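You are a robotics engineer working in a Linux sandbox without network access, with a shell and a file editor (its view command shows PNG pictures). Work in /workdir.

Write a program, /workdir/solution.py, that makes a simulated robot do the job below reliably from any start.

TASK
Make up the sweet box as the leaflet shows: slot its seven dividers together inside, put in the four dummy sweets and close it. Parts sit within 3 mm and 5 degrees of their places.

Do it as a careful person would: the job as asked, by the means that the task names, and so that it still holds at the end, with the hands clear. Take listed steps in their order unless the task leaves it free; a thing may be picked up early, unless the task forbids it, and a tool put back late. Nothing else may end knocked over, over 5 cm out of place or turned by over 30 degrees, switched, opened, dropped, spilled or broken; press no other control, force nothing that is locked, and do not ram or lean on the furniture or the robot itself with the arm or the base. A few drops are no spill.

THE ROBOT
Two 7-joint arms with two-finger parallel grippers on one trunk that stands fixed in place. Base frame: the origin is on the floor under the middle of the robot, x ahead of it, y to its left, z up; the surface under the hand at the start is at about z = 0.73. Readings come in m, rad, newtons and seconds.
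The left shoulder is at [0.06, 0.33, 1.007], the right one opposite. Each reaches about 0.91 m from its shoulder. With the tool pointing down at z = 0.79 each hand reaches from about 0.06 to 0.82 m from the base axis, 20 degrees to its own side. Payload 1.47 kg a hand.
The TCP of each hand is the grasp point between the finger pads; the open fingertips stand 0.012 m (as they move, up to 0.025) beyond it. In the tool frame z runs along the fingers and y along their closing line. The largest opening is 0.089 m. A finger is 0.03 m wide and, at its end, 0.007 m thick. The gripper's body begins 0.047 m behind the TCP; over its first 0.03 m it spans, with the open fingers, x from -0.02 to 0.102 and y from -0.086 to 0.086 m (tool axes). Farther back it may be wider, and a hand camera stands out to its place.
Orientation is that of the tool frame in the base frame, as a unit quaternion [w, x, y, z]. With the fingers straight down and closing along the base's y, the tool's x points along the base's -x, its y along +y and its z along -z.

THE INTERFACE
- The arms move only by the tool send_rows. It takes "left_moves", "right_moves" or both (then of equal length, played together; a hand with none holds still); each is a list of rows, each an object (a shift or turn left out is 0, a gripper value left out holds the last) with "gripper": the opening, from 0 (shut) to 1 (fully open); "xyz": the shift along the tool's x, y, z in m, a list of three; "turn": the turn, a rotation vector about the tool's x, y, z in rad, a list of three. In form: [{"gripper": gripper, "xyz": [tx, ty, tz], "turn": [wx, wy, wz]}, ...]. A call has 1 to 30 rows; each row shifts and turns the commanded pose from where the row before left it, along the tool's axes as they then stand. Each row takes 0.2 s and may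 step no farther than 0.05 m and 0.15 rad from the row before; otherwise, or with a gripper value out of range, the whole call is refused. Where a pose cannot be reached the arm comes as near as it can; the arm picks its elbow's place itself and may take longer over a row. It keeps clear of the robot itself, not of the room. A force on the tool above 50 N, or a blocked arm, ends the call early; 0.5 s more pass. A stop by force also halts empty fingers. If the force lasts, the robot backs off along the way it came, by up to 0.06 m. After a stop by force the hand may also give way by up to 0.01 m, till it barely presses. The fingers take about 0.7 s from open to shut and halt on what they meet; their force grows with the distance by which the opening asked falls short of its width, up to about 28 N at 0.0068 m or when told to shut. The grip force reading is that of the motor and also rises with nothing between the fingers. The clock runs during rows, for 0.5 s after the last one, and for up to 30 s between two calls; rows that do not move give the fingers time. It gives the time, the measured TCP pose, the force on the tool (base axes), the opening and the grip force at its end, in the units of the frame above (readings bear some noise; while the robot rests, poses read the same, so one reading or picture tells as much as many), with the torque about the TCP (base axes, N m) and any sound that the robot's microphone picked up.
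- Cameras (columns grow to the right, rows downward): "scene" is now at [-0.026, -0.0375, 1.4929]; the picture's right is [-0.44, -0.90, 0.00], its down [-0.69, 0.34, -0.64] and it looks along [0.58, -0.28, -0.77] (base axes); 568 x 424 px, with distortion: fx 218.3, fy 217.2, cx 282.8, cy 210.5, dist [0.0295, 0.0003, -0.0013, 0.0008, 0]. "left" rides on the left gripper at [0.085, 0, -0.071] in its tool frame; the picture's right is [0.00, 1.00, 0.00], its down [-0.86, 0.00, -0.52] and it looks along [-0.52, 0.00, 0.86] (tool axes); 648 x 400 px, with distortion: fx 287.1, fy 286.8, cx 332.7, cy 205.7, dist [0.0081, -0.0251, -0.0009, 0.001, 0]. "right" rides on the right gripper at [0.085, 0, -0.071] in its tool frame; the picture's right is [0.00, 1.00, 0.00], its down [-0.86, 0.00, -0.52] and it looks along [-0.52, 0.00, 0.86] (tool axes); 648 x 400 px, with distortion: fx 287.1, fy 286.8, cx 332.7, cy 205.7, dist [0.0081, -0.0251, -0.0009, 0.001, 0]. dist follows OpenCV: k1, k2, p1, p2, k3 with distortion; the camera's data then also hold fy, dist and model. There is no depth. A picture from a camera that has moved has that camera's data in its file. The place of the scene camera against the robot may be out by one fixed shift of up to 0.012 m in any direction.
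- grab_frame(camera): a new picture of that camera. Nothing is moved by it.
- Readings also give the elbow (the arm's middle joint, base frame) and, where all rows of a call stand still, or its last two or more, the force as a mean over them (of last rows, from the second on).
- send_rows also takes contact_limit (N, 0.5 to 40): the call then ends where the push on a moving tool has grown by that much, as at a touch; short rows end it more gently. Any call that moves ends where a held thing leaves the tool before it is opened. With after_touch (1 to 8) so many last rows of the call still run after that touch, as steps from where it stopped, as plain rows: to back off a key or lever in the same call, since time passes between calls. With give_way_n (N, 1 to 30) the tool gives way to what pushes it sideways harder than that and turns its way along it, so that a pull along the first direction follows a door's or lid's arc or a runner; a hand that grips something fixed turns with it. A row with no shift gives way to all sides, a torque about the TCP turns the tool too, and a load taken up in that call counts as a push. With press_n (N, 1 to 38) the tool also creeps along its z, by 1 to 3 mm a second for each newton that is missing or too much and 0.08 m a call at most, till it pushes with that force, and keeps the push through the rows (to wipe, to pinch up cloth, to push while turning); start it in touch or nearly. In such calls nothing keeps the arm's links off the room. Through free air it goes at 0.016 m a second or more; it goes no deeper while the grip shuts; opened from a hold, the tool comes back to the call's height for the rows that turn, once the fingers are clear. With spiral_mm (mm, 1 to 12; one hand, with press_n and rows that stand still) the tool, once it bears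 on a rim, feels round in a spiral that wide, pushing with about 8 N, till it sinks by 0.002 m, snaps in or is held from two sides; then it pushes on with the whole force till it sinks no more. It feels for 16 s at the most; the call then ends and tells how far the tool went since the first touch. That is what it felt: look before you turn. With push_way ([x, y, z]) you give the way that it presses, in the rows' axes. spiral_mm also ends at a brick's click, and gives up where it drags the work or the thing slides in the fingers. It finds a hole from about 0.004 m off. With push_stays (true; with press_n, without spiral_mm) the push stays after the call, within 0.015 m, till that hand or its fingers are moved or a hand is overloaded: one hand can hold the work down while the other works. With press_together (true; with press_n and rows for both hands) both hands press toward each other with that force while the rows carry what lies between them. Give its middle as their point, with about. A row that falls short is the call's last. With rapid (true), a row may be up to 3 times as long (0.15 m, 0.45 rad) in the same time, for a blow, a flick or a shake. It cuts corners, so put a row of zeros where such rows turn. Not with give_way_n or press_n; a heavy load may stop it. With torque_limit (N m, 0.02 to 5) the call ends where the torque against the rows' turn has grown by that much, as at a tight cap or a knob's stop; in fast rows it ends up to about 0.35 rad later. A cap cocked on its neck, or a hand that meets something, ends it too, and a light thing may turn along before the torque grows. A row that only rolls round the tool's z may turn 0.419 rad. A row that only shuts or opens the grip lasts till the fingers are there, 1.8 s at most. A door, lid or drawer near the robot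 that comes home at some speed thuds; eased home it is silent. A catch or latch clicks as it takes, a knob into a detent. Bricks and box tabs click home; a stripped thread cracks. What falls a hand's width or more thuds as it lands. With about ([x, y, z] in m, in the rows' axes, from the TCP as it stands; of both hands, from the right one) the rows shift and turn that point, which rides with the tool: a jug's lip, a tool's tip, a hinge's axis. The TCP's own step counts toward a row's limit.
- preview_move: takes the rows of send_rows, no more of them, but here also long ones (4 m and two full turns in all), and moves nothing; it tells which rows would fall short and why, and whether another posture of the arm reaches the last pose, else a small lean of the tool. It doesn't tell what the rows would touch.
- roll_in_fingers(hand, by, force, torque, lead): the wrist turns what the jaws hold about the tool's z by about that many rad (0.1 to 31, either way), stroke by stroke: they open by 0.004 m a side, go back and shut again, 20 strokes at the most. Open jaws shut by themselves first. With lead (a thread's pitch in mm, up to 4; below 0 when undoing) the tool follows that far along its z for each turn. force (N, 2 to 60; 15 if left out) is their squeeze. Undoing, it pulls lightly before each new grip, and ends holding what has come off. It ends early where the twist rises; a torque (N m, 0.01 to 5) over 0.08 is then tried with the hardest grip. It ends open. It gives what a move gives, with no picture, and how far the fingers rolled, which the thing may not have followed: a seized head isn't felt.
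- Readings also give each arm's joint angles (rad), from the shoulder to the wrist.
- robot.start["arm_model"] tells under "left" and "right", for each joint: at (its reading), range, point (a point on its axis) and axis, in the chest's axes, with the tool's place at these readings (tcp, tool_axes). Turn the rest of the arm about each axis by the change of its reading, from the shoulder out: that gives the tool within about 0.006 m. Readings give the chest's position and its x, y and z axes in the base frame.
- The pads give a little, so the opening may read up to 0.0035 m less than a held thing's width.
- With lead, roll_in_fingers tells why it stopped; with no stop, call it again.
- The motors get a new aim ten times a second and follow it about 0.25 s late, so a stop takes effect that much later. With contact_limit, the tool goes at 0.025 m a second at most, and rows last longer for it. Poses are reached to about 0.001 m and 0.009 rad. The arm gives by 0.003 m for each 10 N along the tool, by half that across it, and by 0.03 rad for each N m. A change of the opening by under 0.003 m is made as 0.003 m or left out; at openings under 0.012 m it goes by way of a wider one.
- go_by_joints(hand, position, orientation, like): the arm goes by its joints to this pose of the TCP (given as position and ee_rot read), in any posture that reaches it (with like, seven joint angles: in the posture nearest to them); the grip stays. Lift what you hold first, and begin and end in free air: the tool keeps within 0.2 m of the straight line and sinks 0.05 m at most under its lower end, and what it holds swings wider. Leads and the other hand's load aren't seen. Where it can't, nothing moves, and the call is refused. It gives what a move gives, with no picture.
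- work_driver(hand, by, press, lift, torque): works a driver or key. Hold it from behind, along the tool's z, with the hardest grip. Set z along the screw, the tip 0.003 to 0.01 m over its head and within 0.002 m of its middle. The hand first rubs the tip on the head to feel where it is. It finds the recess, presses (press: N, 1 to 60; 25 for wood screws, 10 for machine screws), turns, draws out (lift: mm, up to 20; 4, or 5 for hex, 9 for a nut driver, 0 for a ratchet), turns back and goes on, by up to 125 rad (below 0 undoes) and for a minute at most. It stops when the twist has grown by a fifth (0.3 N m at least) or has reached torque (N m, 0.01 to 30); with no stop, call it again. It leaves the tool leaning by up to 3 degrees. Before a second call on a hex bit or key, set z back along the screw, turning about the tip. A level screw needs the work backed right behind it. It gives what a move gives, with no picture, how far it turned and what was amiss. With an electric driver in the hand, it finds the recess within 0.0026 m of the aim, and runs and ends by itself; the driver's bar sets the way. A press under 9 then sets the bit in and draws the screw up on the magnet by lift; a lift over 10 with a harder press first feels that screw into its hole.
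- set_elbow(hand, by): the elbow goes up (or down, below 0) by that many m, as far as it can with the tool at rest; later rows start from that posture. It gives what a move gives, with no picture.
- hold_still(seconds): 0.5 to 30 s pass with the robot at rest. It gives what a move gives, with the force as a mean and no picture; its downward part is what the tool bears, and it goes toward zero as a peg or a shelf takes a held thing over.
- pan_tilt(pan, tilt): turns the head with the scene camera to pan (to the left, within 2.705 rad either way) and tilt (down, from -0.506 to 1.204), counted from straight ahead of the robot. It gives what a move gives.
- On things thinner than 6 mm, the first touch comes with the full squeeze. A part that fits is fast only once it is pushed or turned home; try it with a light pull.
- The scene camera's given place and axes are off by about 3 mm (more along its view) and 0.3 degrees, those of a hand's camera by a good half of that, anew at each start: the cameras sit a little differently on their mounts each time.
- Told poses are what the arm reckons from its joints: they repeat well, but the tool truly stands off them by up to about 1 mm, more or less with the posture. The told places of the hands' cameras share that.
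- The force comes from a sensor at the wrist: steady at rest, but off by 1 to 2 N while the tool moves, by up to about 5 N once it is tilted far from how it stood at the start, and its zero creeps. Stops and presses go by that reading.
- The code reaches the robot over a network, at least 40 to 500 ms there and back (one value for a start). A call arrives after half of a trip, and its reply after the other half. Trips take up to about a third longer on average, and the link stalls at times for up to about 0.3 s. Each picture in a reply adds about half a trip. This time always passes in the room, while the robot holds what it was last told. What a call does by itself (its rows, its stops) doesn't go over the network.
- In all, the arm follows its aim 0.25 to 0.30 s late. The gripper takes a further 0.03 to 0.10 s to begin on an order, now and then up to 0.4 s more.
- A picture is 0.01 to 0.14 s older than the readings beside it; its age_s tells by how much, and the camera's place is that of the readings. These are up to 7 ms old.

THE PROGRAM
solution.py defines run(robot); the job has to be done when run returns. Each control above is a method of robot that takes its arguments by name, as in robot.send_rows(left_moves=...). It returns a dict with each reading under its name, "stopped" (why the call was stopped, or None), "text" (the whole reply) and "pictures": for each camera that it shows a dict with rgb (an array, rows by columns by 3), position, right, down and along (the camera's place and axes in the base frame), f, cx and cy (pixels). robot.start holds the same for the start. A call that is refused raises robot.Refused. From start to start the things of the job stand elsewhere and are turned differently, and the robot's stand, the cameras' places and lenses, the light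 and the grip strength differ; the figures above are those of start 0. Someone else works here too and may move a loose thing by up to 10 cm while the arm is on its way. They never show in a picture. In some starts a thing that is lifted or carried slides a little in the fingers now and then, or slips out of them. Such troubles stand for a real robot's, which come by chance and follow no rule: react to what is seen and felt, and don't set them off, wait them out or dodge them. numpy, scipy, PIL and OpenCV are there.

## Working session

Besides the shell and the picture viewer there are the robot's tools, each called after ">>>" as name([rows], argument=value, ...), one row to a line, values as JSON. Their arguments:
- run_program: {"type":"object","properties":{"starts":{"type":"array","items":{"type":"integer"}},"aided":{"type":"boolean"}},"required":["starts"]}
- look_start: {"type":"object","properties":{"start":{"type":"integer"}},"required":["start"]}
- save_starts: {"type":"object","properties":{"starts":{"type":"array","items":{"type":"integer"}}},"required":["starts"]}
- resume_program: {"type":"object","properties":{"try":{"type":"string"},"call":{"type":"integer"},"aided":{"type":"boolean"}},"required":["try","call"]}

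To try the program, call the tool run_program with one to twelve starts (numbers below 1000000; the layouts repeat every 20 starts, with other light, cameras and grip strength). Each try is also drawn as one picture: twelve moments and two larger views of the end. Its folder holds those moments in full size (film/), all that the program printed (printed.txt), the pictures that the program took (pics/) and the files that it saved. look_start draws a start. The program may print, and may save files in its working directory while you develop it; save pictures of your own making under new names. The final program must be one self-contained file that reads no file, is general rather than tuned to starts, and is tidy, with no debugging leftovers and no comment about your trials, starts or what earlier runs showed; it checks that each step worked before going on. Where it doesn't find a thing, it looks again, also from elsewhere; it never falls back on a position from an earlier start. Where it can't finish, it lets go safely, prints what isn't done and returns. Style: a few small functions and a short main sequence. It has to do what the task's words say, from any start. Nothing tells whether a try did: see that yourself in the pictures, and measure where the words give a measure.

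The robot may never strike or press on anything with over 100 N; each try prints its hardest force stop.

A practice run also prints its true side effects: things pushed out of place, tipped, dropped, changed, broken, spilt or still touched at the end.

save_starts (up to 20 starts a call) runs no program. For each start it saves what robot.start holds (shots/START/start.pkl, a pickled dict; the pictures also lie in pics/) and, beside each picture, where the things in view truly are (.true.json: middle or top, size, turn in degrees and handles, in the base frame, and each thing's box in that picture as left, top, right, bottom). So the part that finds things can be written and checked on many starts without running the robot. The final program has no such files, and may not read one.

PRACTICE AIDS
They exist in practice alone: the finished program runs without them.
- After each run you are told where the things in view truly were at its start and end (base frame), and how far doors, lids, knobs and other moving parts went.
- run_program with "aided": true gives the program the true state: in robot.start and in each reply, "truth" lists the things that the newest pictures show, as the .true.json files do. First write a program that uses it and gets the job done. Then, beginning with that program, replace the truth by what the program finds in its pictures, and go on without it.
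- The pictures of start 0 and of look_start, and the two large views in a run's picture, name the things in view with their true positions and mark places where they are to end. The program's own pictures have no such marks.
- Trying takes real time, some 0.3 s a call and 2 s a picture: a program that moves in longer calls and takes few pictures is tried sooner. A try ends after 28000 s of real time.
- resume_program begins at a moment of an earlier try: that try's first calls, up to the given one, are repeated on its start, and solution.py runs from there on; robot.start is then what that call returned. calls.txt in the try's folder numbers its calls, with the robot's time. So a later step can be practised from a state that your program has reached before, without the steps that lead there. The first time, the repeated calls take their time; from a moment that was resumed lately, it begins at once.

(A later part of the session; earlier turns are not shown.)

View /workdir/view/m.png

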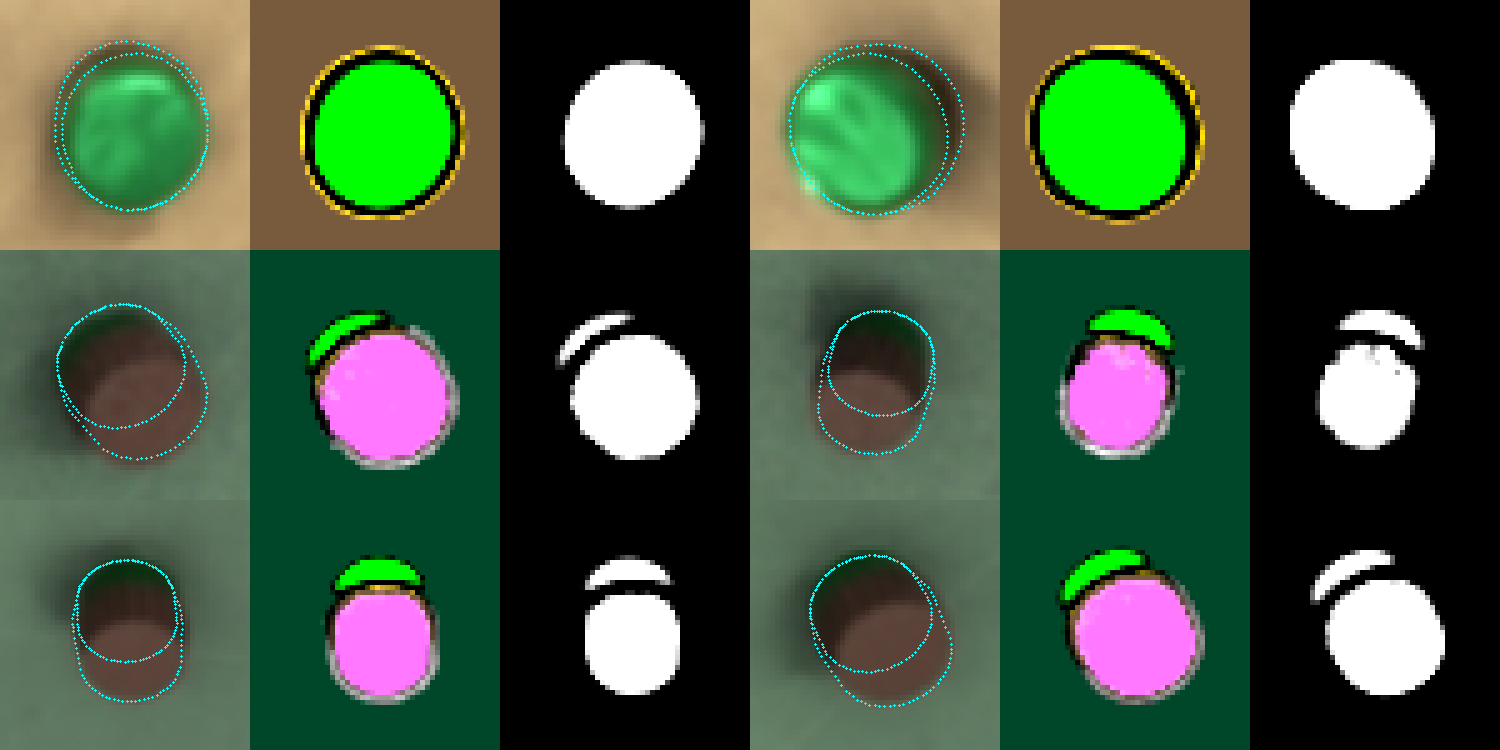

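```bash
cd /workdir; ls; ls dev; cat dev/a_see.py
```

```text
dev
pics
runs
shots
solution.py
start0
view
a_see.py
base.py
bundle.py
bundle_x.pkl
core0.py
dbg.py
events.py
ex1.py
ex10.py
ex2.py
ex3.py
ex4.py
ex5.py
ex6.py
ex7.py
ex8.py
ex9.py
geo.py
mont.py
spy.py
t1.py
t10.py
t11.py
t2.py
t3.py
t4.py
t5.py
t6.py
t7.py
t8.py
t9.py
"""Makes up the sweet box: three long dividers, four short ones, four dummy sweets, the lid."""
from dataclasses import dataclass, field
from itertools import product

import cv2
import numpy as np
from numpy.linalg import inv, norm
from scipy.spatial import ConvexHull
from scipy.spatial.transform import Rotation

# ---------------------------------------------------------------- poses (4 x 4 matrices, metres, degrees)


def shift(x=0.0, y=0.0, z=0.0):
    pose = np.eye(4)
    pose[:3, 3] = x, y, z
    return pose


def turn(axis, degrees):
    pose = np.eye(4)
    pose[:3, :3] = Rotation.from_euler(axis, degrees, degrees=True).as_matrix()
    return pose


def frame(origin, x_axis, z_axis):
    pose = shift(*origin)
    pose[:3, :3] = Rotation.from_matrix(np.c_[x_axis, np.cross(z_axis, x_axis), z_axis]).as_matrix()
    return pose


def nudge(steps):
    """Poses from rows of a shift and a rotation vector."""
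    poses = np.tile(np.eye(4), (len(steps), 1, 1))
    poses[:, :3, 3] = steps[:, :3]
    poses[:, :3, :3] = Rotation.from_rotvec(steps[:, 3:]).as_matrix()
    return poses


def difference(start, end):
    """Shift and rotation vector that lead from start to end, in the axes of start."""
    step = inv(start) @ end
    return np.r_[step[:3, 3], Rotation.from_matrix(step[:3, :3]).as_rotvec()]


def spread(x, y, z, about_x, about_y, about_z):
    """An uncertainty of a pose, from millimetres and degrees."""
    return np.r_[np.array([x, y, z]) / 1000, np.radians([about_x, about_y, about_z])] + 1e-6


def carry(pose, points):
    return points @ pose[..., :3, :3].swapaxes(-1, -2) + pose[..., None, :3, 3]


def ramp(value, zero, one):
    return np.clip((value - zero) / (one - zero), 0, 1)


# ---------------------------------------------------------------- shapes of the things


def block(x, y, z):
    """Corners of a block in mm: each side is a (low, high) pair, or a half size."""
    return np.array(list(product(*[side if np.ndim(side) else (-side, side) for side in (x, y, z)]))) / 1000


def drum(*rings):
    """Corners of a round body from (radius, height) pairs in mm."""
    angles = np.arange(20) * np.pi / 10
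    return np.array([[r * np.cos(a), r * np.sin(a), z] for r, z in rings for a in angles]) / 1000


def depth_in(corners, points):
    """How deep points lie in the convex body with these corners (below zero: outside)."""
    planes = ConvexHull(corners).equations
    return -(points @ planes[:, :3].T + planes[:, 3]).max(-1)


def skin(corners, count):
    """Evenly strewn points on a convex body, each with its normal scaled by the area it stands for."""
    hull = ConvexHull(corners)
    a, b, c = corners[hull.simplices].swapaxes(0, 1)
    area = np.cumsum(norm(np.cross(b - a, c - a), axis=1)) / 2
    k = np.arange(count) + 0.5
    face = np.searchsorted(area, k / count * area[-1])
    weights = k[:, None] * [0.7549, 0.5698] % 1
    weights = np.where(weights.sum(1, keepdims=True) > 1, 1 - weights, weights)
    points = a[face] + weights[:, :1] * (b - a)[face] + weights[:, 1:] * (c - a)[face]
    return points, hull.equations[face, :3] * area[-1] / count


@dataclass(eq=False)
class Kind:
    """What a thing looks like: coloured convex solids (later ones cover earlier ones) and its sharp outlines."""
    name: str
    solids: list
    outlines: list
    rests: list = field(default_factory=list)
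    lean: float = 1

    def __post_init__(self):
        self.corners = self.outlines[0][1]
        self.patches = []
        for k, (colour, corners, count) in enumerate(self.solids):
            points, normals = skin(corners, count)
            bare = np.ones(count, bool)
            for _, cover, _ in self.solids[k + 1:]:
                bare &= depth_in(cover, points) < -1e-4
            self.patches.append((colour, points[bare], normals[bare]))


@dataclass(eq=False)
class Thing:
    kind: Kind
    pose: np.ndarray


TABLE_Z = 0.73
BOARD_Z = TABLE_Z + 0.009
OPEN = 0.0888


def rest(height, roll=0):
    return shift(z=height) @ turn("x", roll)


def divider(name, length):
    plate = block(length / 2, 1, 12)
    rests = [rest(BOARD_Z + z, roll) for z in (0.012, 0.002, 0.028) for roll in (0, 45, 90, 90, 135)]
    return Kind(name, [("gold", plate, 90)], [("gold", plate)], rests, 12)


def sweet(colour):
    cup, cap = drum((12, -13.75), (13.5, 1.5)), drum((12.25, 1.5), (12.25, 11), (9.5, 13.75))
    rests = [rest(BOARD_Z + z, roll) for z in (0.012, 0.005, 0.04) for roll in (0, 90, 180)]
    return Kind(colour + " sweet", [("brown", cup, 60), (colour, cap, 50)],
                [("sweet", np.r_[cup, cap]), (colour, cap)], rests, 1)


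LONG, SHORT = divider("long divider", 175), divider("short divider", 132)
BLUE, GREEN = sweet("blue"), sweet("green")
NECK = block(90.5, 69.4, (-18, 0))
BOX = Kind("box", [("wood", block(120, 100, (-33.1, -33)), 200), ("maroon", block(94, 73, (-33, -18)), 200),
                   ("white", NECK, 150)], [("white", NECK)], [rest(BOARD_Z + 0.033)])
LID_BODY, WINDOW = block(94, 73, (-22, 0)), block(77, 56, (-0.01, 0))
LID = Kind("lid", [("maroon", LID_BODY, 400), ("glass", WINDOW, 80), ("gold", block(8, 73, (0, 0.5)), 30)],
           [("maroon", LID_BODY), ("glass", WINDOW)], [rest(BOARD_Z + 0.022)])
SHEET = carry(turn("y", 30), block((0, 1), 210, (0, 306)))
SHEET_FOOT = carry(turn("y", 30), block((0, 1), 210, (0, 130)))
LEAFLET = Kind("leaflet", [("bare", block((-60, 0), 260, (0, 0.1)), 80), ("bare", block((0, 120), (210, 260), (0, 0.1)), 30),
                           ("bare", block((0, 120), (-260, -210), (0, 0.1)), 30), ("print", SHEET_FOOT, 120)],
               [("print", SHEET)], [rest(TABLE_Z)])

CAMERA = frame((0.08515, 0, -0.07072), (0, 1, 0), (-0.51712, 0, 0.85591))
FINGERS = Kind("open fingers", [], [
    ("black", carry(inv(CAMERA), np.r_[block(15.21, (44.95 * side, 46 * side), (-14, 10.78)),
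                                       block(14.62, (46 * side, 52.37 * side), (-14, 10.33))])) for side in (-1, 1)])


def fingertip(width):
    """How far the fingertips stand beyond the TCP at this opening."""
    return np.sqrt(0.0547 ** 2 - (width / 2 - 0.0094) ** 2) - 0.0296


def finger_blocks(width):
    """Tip, root and linkage of both fingers, in the tool frame."""
    tip, pad = 1000 * fingertip(width), 500 * width
    parts = [block(15.3, (pad, pad + 8), (tip - 25, tip)), block(15.3, (pad, pad + 14), (tip - 50, tip - 25)),
             np.r_[block(17, (pad + 3, pad + 26), (tip - 50, tip - 44)), block(17, (15, 62), (-50, -47))]]
    return [part * [1, side, 1] for part in parts for side in (-1, 1)]


# ---------------------------------------------------------------- seeing

WOOD_HUE, TABLE_HUE = (0.165, -0.3), (-0.21, -0.2)
CONTRAST = {"gold": (0, 0.74, -1), "maroon": (1, -1.5, 0.4), "glass": (-1, 1.5, -0.4), "white": (0, 0, 1),
            "black": (-0.3, -0.4, -0.3), "blue": (-1, 0, 1), "green": (-1, 1, 0), "print": (1, 0, 0),
            "sweet": ((-0.3, -0.7, 0), (-1, 0, 1), (-1, 1, 0), (1, -1, 0))}


def balance(colours):
    """Gains that take a camera's cast and exposure out, from colours seen on the table and its wooden board."""
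    logs = np.log(colours + 6)
    hues = logs[:, ::2] - logs[:, 1:2]
    casts = np.array(list(product(np.arange(-0.16, 0.17, 0.01), repeat=2)))
    wood, table = (norm(hues - hue - casts[:, None], axis=2) < 0.04 for hue in (WOOD_HUE, TABLE_HUE))
    best = np.argmax(np.sqrt(wood.sum(1)) + np.sqrt(table.sum(1)))
    level = np.median(np.r_[colours[wood[best], 1], colours[table[best], 1] * 1.25, 120])
    return np.float32(np.exp(np.insert(-casts[best], 1, 0)) * 120 / level)


def colour_maps(rgb):
    """For each colour of the job, how well each pixel has it (0 to 1)."""
    r, g, b = np.log(rgb + 6).transpose(2, 0, 1)
    red, blue, light = r - g, b - g, rgb.max(2)
    maps = {"gold": ramp(-blue - 1.2 * red, 0.18, 0.3) * ramp(red, -0.02, 0.08),
            "maroon": ramp(red + blue, 0.24, 0.4) * ramp(red, 0.1, 0.25),
            "white": ramp(np.hypot(red - 0.03, blue + 0.04), 0.2, 0.1) * ramp(light, 40, 55),
            "black": ramp(light, 75, 50),
            "wood": ramp(np.hypot(red - WOOD_HUE[0], blue - WOOD_HUE[1]), 0.16, 0.08),
            "table": ramp(np.hypot(red - TABLE_HUE[0], blue - TABLE_HUE[1]), 0.18, 0.1),
            "blue": ramp(blue - red, 0.25, 0.5) * ramp(blue, 0.05, 0.2),
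            "green": ramp(-red, 0.35, 0.55) * ramp(-blue, 0.1, 0.3)}
    maps["brown"] = ramp(red + blue, -0.04, 0.04) * ramp(red + blue, 0.45, 0.3) * ramp(red, 0.12, 0.22)
    maps["sweet"] = np.minimum(maps["brown"] + maps["blue"] + maps["green"], 1)
    maps["glass"] = 1 - maps["maroon"]
    maps["bare"] = np.maximum(maps["table"], maps["wood"])
    maps["print"] = 1 - maps["bare"]
    return maps


def sample(image, pixels):
    pixels = np.float32(pixels)
    return cv2.remap(image, pixels[..., 0], pixels[..., 1], cv2.INTER_LINEAR)


class View:
    """A picture, its camera, and which of its pixels may be trusted."""

    def __init__(self, picture, correction=np.eye(4), gains=None):
        self.told = frame(picture["position"], picture["right"], picture["along"])
        self.camera = self.told @ correction
        self.focal = np.array([picture["f"], picture.get("fy", picture["f"])])
        self.centre = np.array([picture["cx"], picture["cy"]])
        self.lens = picture.get("dist", [0] * 5)
        rgb = cv2.GaussianBlur(np.float32(picture["rgb"]), (0, 0), 0.7)
        if gains is None:
            table = self.pixels(shift(z=BOARD_Z), np.mgrid[0.32:0.75:0.012, -0.5:0.4:0.012, 0:1].reshape(3, -1).T)
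            colours = sample(rgb, table[None])[0]
            gains = balance(colours[colours.min(1) > 20])
        self.gains, self.rgb = gains, rgb * gains
        self.maps = colour_maps(self.rgb)
        self.seen = np.ones(self.rgb.shape[:2], np.float32)

    def distort(self, xy):
        k1, k2, p1, p2, k3 = self.lens
        xy2 = np.minimum(xy * xy, 1.6)
        r2 = xy2[..., :1] + xy2[..., 1:]
        skew = 2 * xy[..., :1] * xy[..., 1:] * [p1, p2] + (r2 + 2 * xy2) * [p2, p1]
        return xy * (1 + r2 * (k1 + r2 * (k2 + r2 * k3))) + skew

    def rays(self, pose, points):
        local = carry(inv(self.camera) @ pose, points)
        return local[..., :2] / np.maximum(local[..., 2:], 0.005)

    def pixels(self, pose, points):
        return self.distort(self.rays(pose, points)) * self.focal + self.centre

    def ground(self, pixels, heights):
        """The points at these heights that the pixels show."""
        xy = (pixels - self.centre) / self.focal
        way = np.c_[2 * xy - self.distort(xy), np.ones(len(xy))] @ self.camera[:3, :3].T
        return self.camera[:3, 3] + way * ((heights - self.camera[2, 3]) / np.minimum(way[:, 2], -0.05))[:, None]

    def outline(self, pose, corners, count=90):
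        """Points along the outline of a convex body, their pixels and the outward directions there."""
        rays = self.rays(pose, corners)
        ring = cv2.convexHull(np.float32(rays), returnPoints=False)[:, 0]
        ring = np.r_[ring, ring[0]]
        run = np.r_[0, np.cumsum(norm(np.diff(rays[ring], axis=0), axis=1) ** 0.7)]
        at = np.interp((np.arange(count) + 0.5) / count * run[-1], run, np.arange(len(ring)))
        side = np.diff(corners[ring], axis=0)[at.astype(int)]
        points = corners[ring][at.astype(int)] + side * (0.04 + 0.92 * (at % 1))[:, None]
        pixels = self.pixels(pose, points)
        along = self.pixels(pose, points + side * 0.01) - pixels
        return points, pixels, along[:, ::-1] * [1, -1] / (norm(along, axis=1, keepdims=True) + 1e-9)

    def hide(self, pose, corners, margin=2):
        """Takes what a known body covers out of account."""
        _, pixels, outward = self.outline(pose, corners)
        rim = np.r_[pixels + margin * outward, self.pixels(pose, corners)]
        cv2.fillConvexPoly(self.seen, cv2.convexHull(np.int32(np.clip(rim, -5000, 5000).round())), 0)

    def edges(self, colour, pixels, outward, reach):
        """How far out from each pixel the colour ends, whether it does, and whether that place is in sight."""
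        steps = np.arange(-reach - 3, reach + 3.1, 0.5)
        lines = pixels[:, None] + steps[:, None] * outward[:, None]
        tint, seen = sample(self.maps[colour], lines), sample(self.seen, lines) > 0.99
        level = sample(self.rgb, lines) @ np.atleast_2d(CONTRAST[colour]).T
        drop = (tint[:, :-8] - tint[:, 8:]) * (seen[:, :-8] & seen[:, 8:])
        sharp = np.maximum(level[:, 2:-6] - level[:, 6:-2], 0).max(2)
        strength = ramp(drop, 0.15, 0.5) * sharp * np.exp(-0.5 * (steps[4:-4] / reach) ** 2)
        rows, best = np.arange(len(pixels)), strength[:, 2:-2].argmax(1) + 2
        best += np.argmax([sharp[rows, best + k] for k in (-1, 0, 1)], axis=0) - 1
        a, b, c = (sharp[rows, best + k] for k in (-1, 0, 1))
        offset = steps[best + 4] + np.clip(0.25 * (a - c) / np.minimum(a - 2 * b + c, -1e-3), -0.5, 0.5)
        middle = len(steps) // 2
        return offset, strength[rows, best] > 3, seen[:, middle - 4:middle + 5].all(1)


def fit(views, kind, guess, doubt):
    """The pose near the guess at which the kind's outlines lie on the pictures' edges, and the share that do."""
    pose = guess
    probes = nudge(np.eye(6) * 1e-5)
    far = 2 * doubt[:2].max() * views[0].focal[0] / max(norm(guess[:3, 3] - views[0].camera[:3, 3]), 0.1)
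    for reach in np.geomspace(np.clip(far, 3, 30), 2, 7):
        slopes, offsets, found, in_sight = [], [], [], []
        for (colour, corners), view in product(kind.outlines, views):
            points, pixels, outward = view.outline(pose, corners)
            offset, edge, seen = view.edges(colour, pixels, outward, reach)
            slopes.append((((view.pixels(pose @ probes, points) - pixels) * outward).sum(-1).T * 1e5)[edge])
            offsets.append(offset[edge])
            found.append(edge & seen & (abs(offset) < 1.5))
            in_sight.append(seen)
        slopes, offsets, step = np.concatenate(slopes), np.concatenate(offsets), np.zeros(6)
        for width in (reach / 2, reach / 4, reach / 4):
            weighted = slopes.T * (0.25 / (width ** 2 + (offsets - slopes @ step) ** 2))
            step = np.linalg.solve(weighted @ slopes + np.diag(doubt ** -2),
                                   weighted @ offsets + difference(pose, guess) / doubt ** 2)
        pose = pose @ nudge(step[None])[0]
    return pose, np.sum(found[:len(views)]) / max(np.sum(in_sight[:len(views)]), 30)


def likeness(views, kind, poses):
    """For each pose, the area of the kind's skin that has the right colour less that which has a wrong one."""
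    total = np.zeros(len(poses))
    for view in views:
        eye = carry(inv(poses), view.camera[None, :3, 3])[:, 0]
        for colour, points, normals in kind.patches:
            facing = np.maximum(eye @ normals.T - (points * normals).sum(1), 0) / norm(eye, axis=1, keepdims=True)
            total += (facing * sample((2 * view.maps[colour] - 1) * view.seen, view.pixels(poses, points))).sum(1)
    return total / len(views)


def search(views, kind, rests, area):
    """The pose in the area (a middle and a radius) that is most like the kind, or None.

    Guesses put a point of the kind on a pixel of its colour; the best of them are varied ever less.
    """
    rng, poses = np.random.default_rng(0), []
    for view, (colour, points, _) in product(views, kind.patches):
        pixels = np.argwhere(view.maps[colour] * view.seen > 0.7)[:, ::-1]
        pixels = pixels[norm(view.ground(pixels, BOARD_Z + 0.015)[:, :2] - area[0], axis=1) < area[1]]
        if len(pixels) > 10:
            count = 2400 // len(views)
            guesses = nudge(rng.uniform(0, 2 * np.pi, (count, 1)) * [0, 0, 0, 0, 0, 1]) @ rng.choice(rests, count)
            anchors = carry(guesses, rng.choice(points, (count, 1)))[:, 0]
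            guesses[:, :3, 3] += view.ground(rng.choice(pixels, count), anchors[:, 2]) - anchors
            poses.extend(guesses)
    if not poses:
        return None, 0
    poses, size, sway = np.array(poses), norm(kind.corners, axis=1).max(), len(rests) > 1
    for scale in (1, 0.7, 0.5, 0.3, 0.2, 0.1):
        poses = poses[np.argsort(-likeness(views, kind, poses))]
        apart = np.unique((poses[:, :3, 3] / (0.3 * size * scale)).round(), axis=0, return_index=True)[1]
        best = np.repeat(poses[np.sort(apart)[:int(4 + 40 * scale)]], 20, axis=0)
        change = rng.normal(size=(len(best), 6)) * (rng.random((len(best), 6)) < 0.6) * scale
        change[::20] = 0
        change = nudge(change * spread(150 * size, 150 * size, 6 * sway, kind.lean * sway, kind.lean * sway, 8))
        poses = best.copy()
        poses[:, :3, :3] = change[:, :3, :3] @ best[:, :3, :3]
        poses[:, :3, 3] += change[:, :3, 3]
    scores = likeness(views, kind, poses)
    return poses[scores.argmax()], scores.max()


def survey(views, kinds, area):
    """The things of these kinds in the area: first those that stand as they should, then those that don't."""
    things, masks = [], [view.seen for view in views]
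    for usual in (True, False):
        for view, mask in zip(views, masks):
            view.seen = mask.copy()
            for thing in things:
                view.hide(thing.pose, thing.kind.corners)
        for _ in range(8):
            pose, score, kind = max((search(views, kind, kind.rests[:1] if usual else kind.rests, area) + (kind,)
                                     for kind in kinds), key=lambda found: found[1])
            if score < 0.02 * sum(norm(normals, axis=1).sum() for _, _, normals in kind.patches):
                break
            lean = 1 if usual else kind.lean
            pose, share = fit(views, kind, pose, spread(3, 3, 3, lean, lean, lean + 2))
            DEBUG(views, usual, kind, score, pose, share)
            if share > (0.75 if usual else 0.55):
                things.append(Thing(kind, pose))
            for view in views:
                view.hide(pose, kind.corners)
    return things
```

```bash
cd /workdir; cat dev/core0.py; cat dev/dbg.py; cat dev/t10.py
```

```text
import numpy as np, cv2, pickle, json
from scipy.spatial.transform import Rotation
_print = print
def log(*a):
    with open("log.txt", "a") as f: _print(*a, file=f)
inv = np.linalg.inv
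def shift(x=0, y=0, z=0):
    T = np.eye(4); T[:3, 3] = x, y, z; return T
def turn(axis, deg):
    T = np.eye(4); T[:3, :3] = Rotation.from_euler(axis, deg, degrees=True).as_matrix(); return T
DOWN = turn("y", 180)
def above(p, z, yaw): return shift(p[0], p[1], z) @ turn("z", yaw) @ DOWN
def tip(w): return 0.0124 - 0.042 + np.sqrt(0.0547 ** 2 - (w / 2 - 0.0094) ** 2)
def rv(T): return Rotation.from_matrix(T[:3, :3]).as_rotvec()
def quat(T): return np.roll(Rotation.from_matrix(T[:3, :3]).as_quat(), 1).tolist()
class Hand:
    def __init__(s, robot, side, state):
        s.robot, s.side, s.state = robot, side, state; s.sign = 1 if side == "left" else -1
    def read(s, k): return s.state[f"{s.side}_{k}"]
    @property
    def pose(s):
        T = shift(*s.read("position")); T[:3, :3] = Rotation.from_quat(np.roll(s.read("ee_rot"), -1)).as_matrix(); return T
    def rows(s, goal, step=0.04):
        d = inv(s.pose) @ goal; r = rv(d)
        n = int(max(np.linalg.norm(d[:3, 3]) / step, np.linalg.norm(r) / 0.12)) + 1
        return [{"xyz": Rotation.from_rotvec(-r * i / n).apply(d[:3, 3] / n).tolist(), "turn": (r / n).tolist()} for i in range(n)]
    def send(s, rows, **kw):
        for i in range(0, len(rows), 30):
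            r = s.robot.send_rows(**{s.side + "_moves": rows[i:i + 30]}, **kw); s.state.update(r)
            ex = {k: v for k, v in r.items() if 'reach' in k or 'sound' in k or 'clear' in k}
            if ex: log('   ', ex)
            if r["stopped"]: log('   stopped', r["stopped"][:200]); return r["stopped"]
    def report(s, name, goal):
        e = inv(goal) @ s.pose
        log(s.side, name, goal[:3, 3].round(4), 'err', (e[:3, 3] * 1e3).round(1), np.degrees(rv(e)).round(1), 'F', s.read('ft_force'), 'w', s.read('gripper_width'), 'q', s.read('joint angles'))
    def move(s, goal, width=None, step=0.04, **kw):
        rows = s.rows(goal, step)
        if width is not None: rows[0]["gripper"] = width / 0.0888
        r = s.send(rows, **kw); s.report('move', goal); return r
    def settle(s, goal):
        for i in range(4):
            s.send([{"xyz": [0, 0, 0]}]); d = inv(s.pose) @ goal
            if abs(d[:3, 3]).max() < 0.00055 and abs(rv(d)).max() < 0.0055: break
            if abs(d[:3, 3]).max() > 0.02 or abs(rv(d)).max() > 0.08: break
            s.send([{"xyz": (0.8 * d[:3, 3]).tolist(), "turn": (0.8 * rv(d)).tolist()}])
        s.report('settle', goal)
    def grip(s, width):
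        s.send([{"gripper": min(1, width / 0.0888)}]); log(s.side, 'grip', width, s.read('gripper_width'), s.read('grip_force'))
    def joints(s, goal, like=None):
        kw = {} if like is None else {'like': list(like)}
        try:
            s.state.update(s.robot.go_by_joints(hand=s.side, position=goal[:3, 3].tolist(), orientation=quat(goal), **kw)); s.report('joints', goal); return True
        except s.robot.Refused as e:
            log(s.side, 'joints refused', str(e)[:300]); return False
    def preview(s, goal):
        r = s.robot.preview_move(**{s.side + "_moves": s.rows(goal, 0.05)[:30]})
        return {k: v for k, v in r.items() if k not in ('pictures', 'text', 'truth') and ('short' in k or 'posture' in k or 'lean' in k)}
    def snap(s, name, cam=None):
        cam = cam or s.side
        r = s.robot.grab_frame(camera=cam)
        pickle.dump(dict(pic=r['pictures'][cam], truth=r.get('truth'), read={k: v for k, v in s.state.items() if k not in ('pictures', 'truth')}), open(name + '.pkl', 'wb'))
        return r.get('truth')
def hands(robot):
    st = dict(robot.start); return Hand(robot, 'left', st), Hand(robot, 'right', st)
import pickle, numpy as np, cv2, json, time
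np.set_printoptions(suppress=True, linewidth=170, precision=4)
def loadp(f): return pickle.load(open(f,'rb'))
def save(name,im): cv2.imwrite('/workdir/view/'+name+'.png',np.clip(im,0,255).astype(np.uint8)[...,::-1])
def truth0(s): return json.load(open(f'/workdir/shots/{s%20}/pics/000_scene.true.json'))['things']
def draw(im, view, pose, kind, col=(0,255,255), sc=1):
    for _, c in kind.outlines:
        _, px, _ = view.outline(pose, c)
        for p in px:
            if abs(p).max()<5000: cv2.circle(im, tuple(((p+.5)*sc-.5).round().astype(int)), 0 if sc==1 else 1, col, -1)
def tile(ims, cols):
    h=max(i.shape[0] for i in ims); w=max(i.shape[1] for i in ims)
    ims=[np.pad(i,((0,h-i.shape[0]),(0,w-i.shape[1]),(0,0))) for i in ims]
    while len(ims)%cols: ims.append(ims[0]*0)
    return np.vstack([np.hstack(ims[i:i+cols]) for i in range(0,len(ims),cols)])
PAL={'gold':(255,220,0),'maroon':(200,0,60),'white':(255,255,255),'wood':(120,90,60),'table':(0,70,40),'blue':(0,80,255),'green':(0,255,0),'brown':(255,120,255)}
def classes(v):
    im=sum(v.maps[k][...,None]*np.array(c) for k,c in PAL.items())
    return np.clip(im,0,255)*(0.4+0.6*v.seen[...,None])+(1-v.seen[...,None])*[0,40,60]
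from a_see import *
def side_of(d): return min(('left','right'),key=lambda h: norm(np.array(d['read'][h+'_position'])-d['pic']['position']))
def mkview(d, C=np.eye(4), mask=True):
    v=View(d['pic'],C)
    if mask:
        for b in finger_blocks(d['read'][side_of(d)+'_gripper_width']): v.hide(v.told@inv(CAMERA),b)
    return v
def calib(d):
    v=View(d['pic']); p,q=fit([v],FINGERS,v.told,spread(2,2,3,.2,.2,.2)); return inv(p)@v.told,q
def ypr(P): return Rotation.from_matrix(P[:3,:3]).as_euler('ZYX',degrees=True).round(1)
def near(T,name,p):
    c=[t for t in T if name in t['name']]; return min(c,key=lambda t:norm(np.array(t['centre'])[:2]-p[:2]))
from dbg import *
import a_see,sys
def DEBUG(views,usual,kind,score,P,q):
    t=near(T,kind.name.split()[-1],P[:3,3])
    print('  ',int(usual),kind.name,f'{score*1e4:.1f}',((P[:3,3]-t['centre'])*1e3).round(1),ypr(P),f'q{q:.2f}',t['name'],t['tilt'])
a_see.DEBUG=DEBUG
out=[]
for run in ('015_start28','015_start29','015_start39'):
  for name,kinds,o in (('rack',(LONG,SHORT),(.035,.235)),('behind',(BLUE,GREEN),(.15,0.02)),('farleft',(BLUE,GREEN),(.2,.22)),('right',(BLUE,GREEN),(.13,-.2))):
    D=[loadp(f'/workdir/runs/{run}/{name}{i}.pkl') for i in range(3)]; C,q=calib(D[0]); views=[mkview(d,C) for d in D]
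    T=truth0(int(run.split('start')[1])); box=np.array(near(T,'sweet box',np.zeros(2))['centre'][:2])
    t0=time.time(); print(run,name,'calq %.2f'%q); ims=[v.rgb.copy() for v in views]
    for v in views:
        v.hide(shift(*box,.772)@turn('z',90),block(94,73,(-33,0)),4)
        t=near(T,'lid',box); v.hide(shift(*t['centre'][:2],.761)@turn('z',t['yaw']),LID_BODY,6)
    th=survey(views,kinds,(box+o,0.17)); print('   %.1fs'%(time.time()-t0))
    for v,im in zip(views,ims):
        for t in th: draw(im,v,t.pose,t.kind)
    if run=='015_start29': out+=ims
save('m',cv2.resize(tile(out,3),None,fx=0.7,fy=0.7,interpolation=cv2.INTER_AREA))
```

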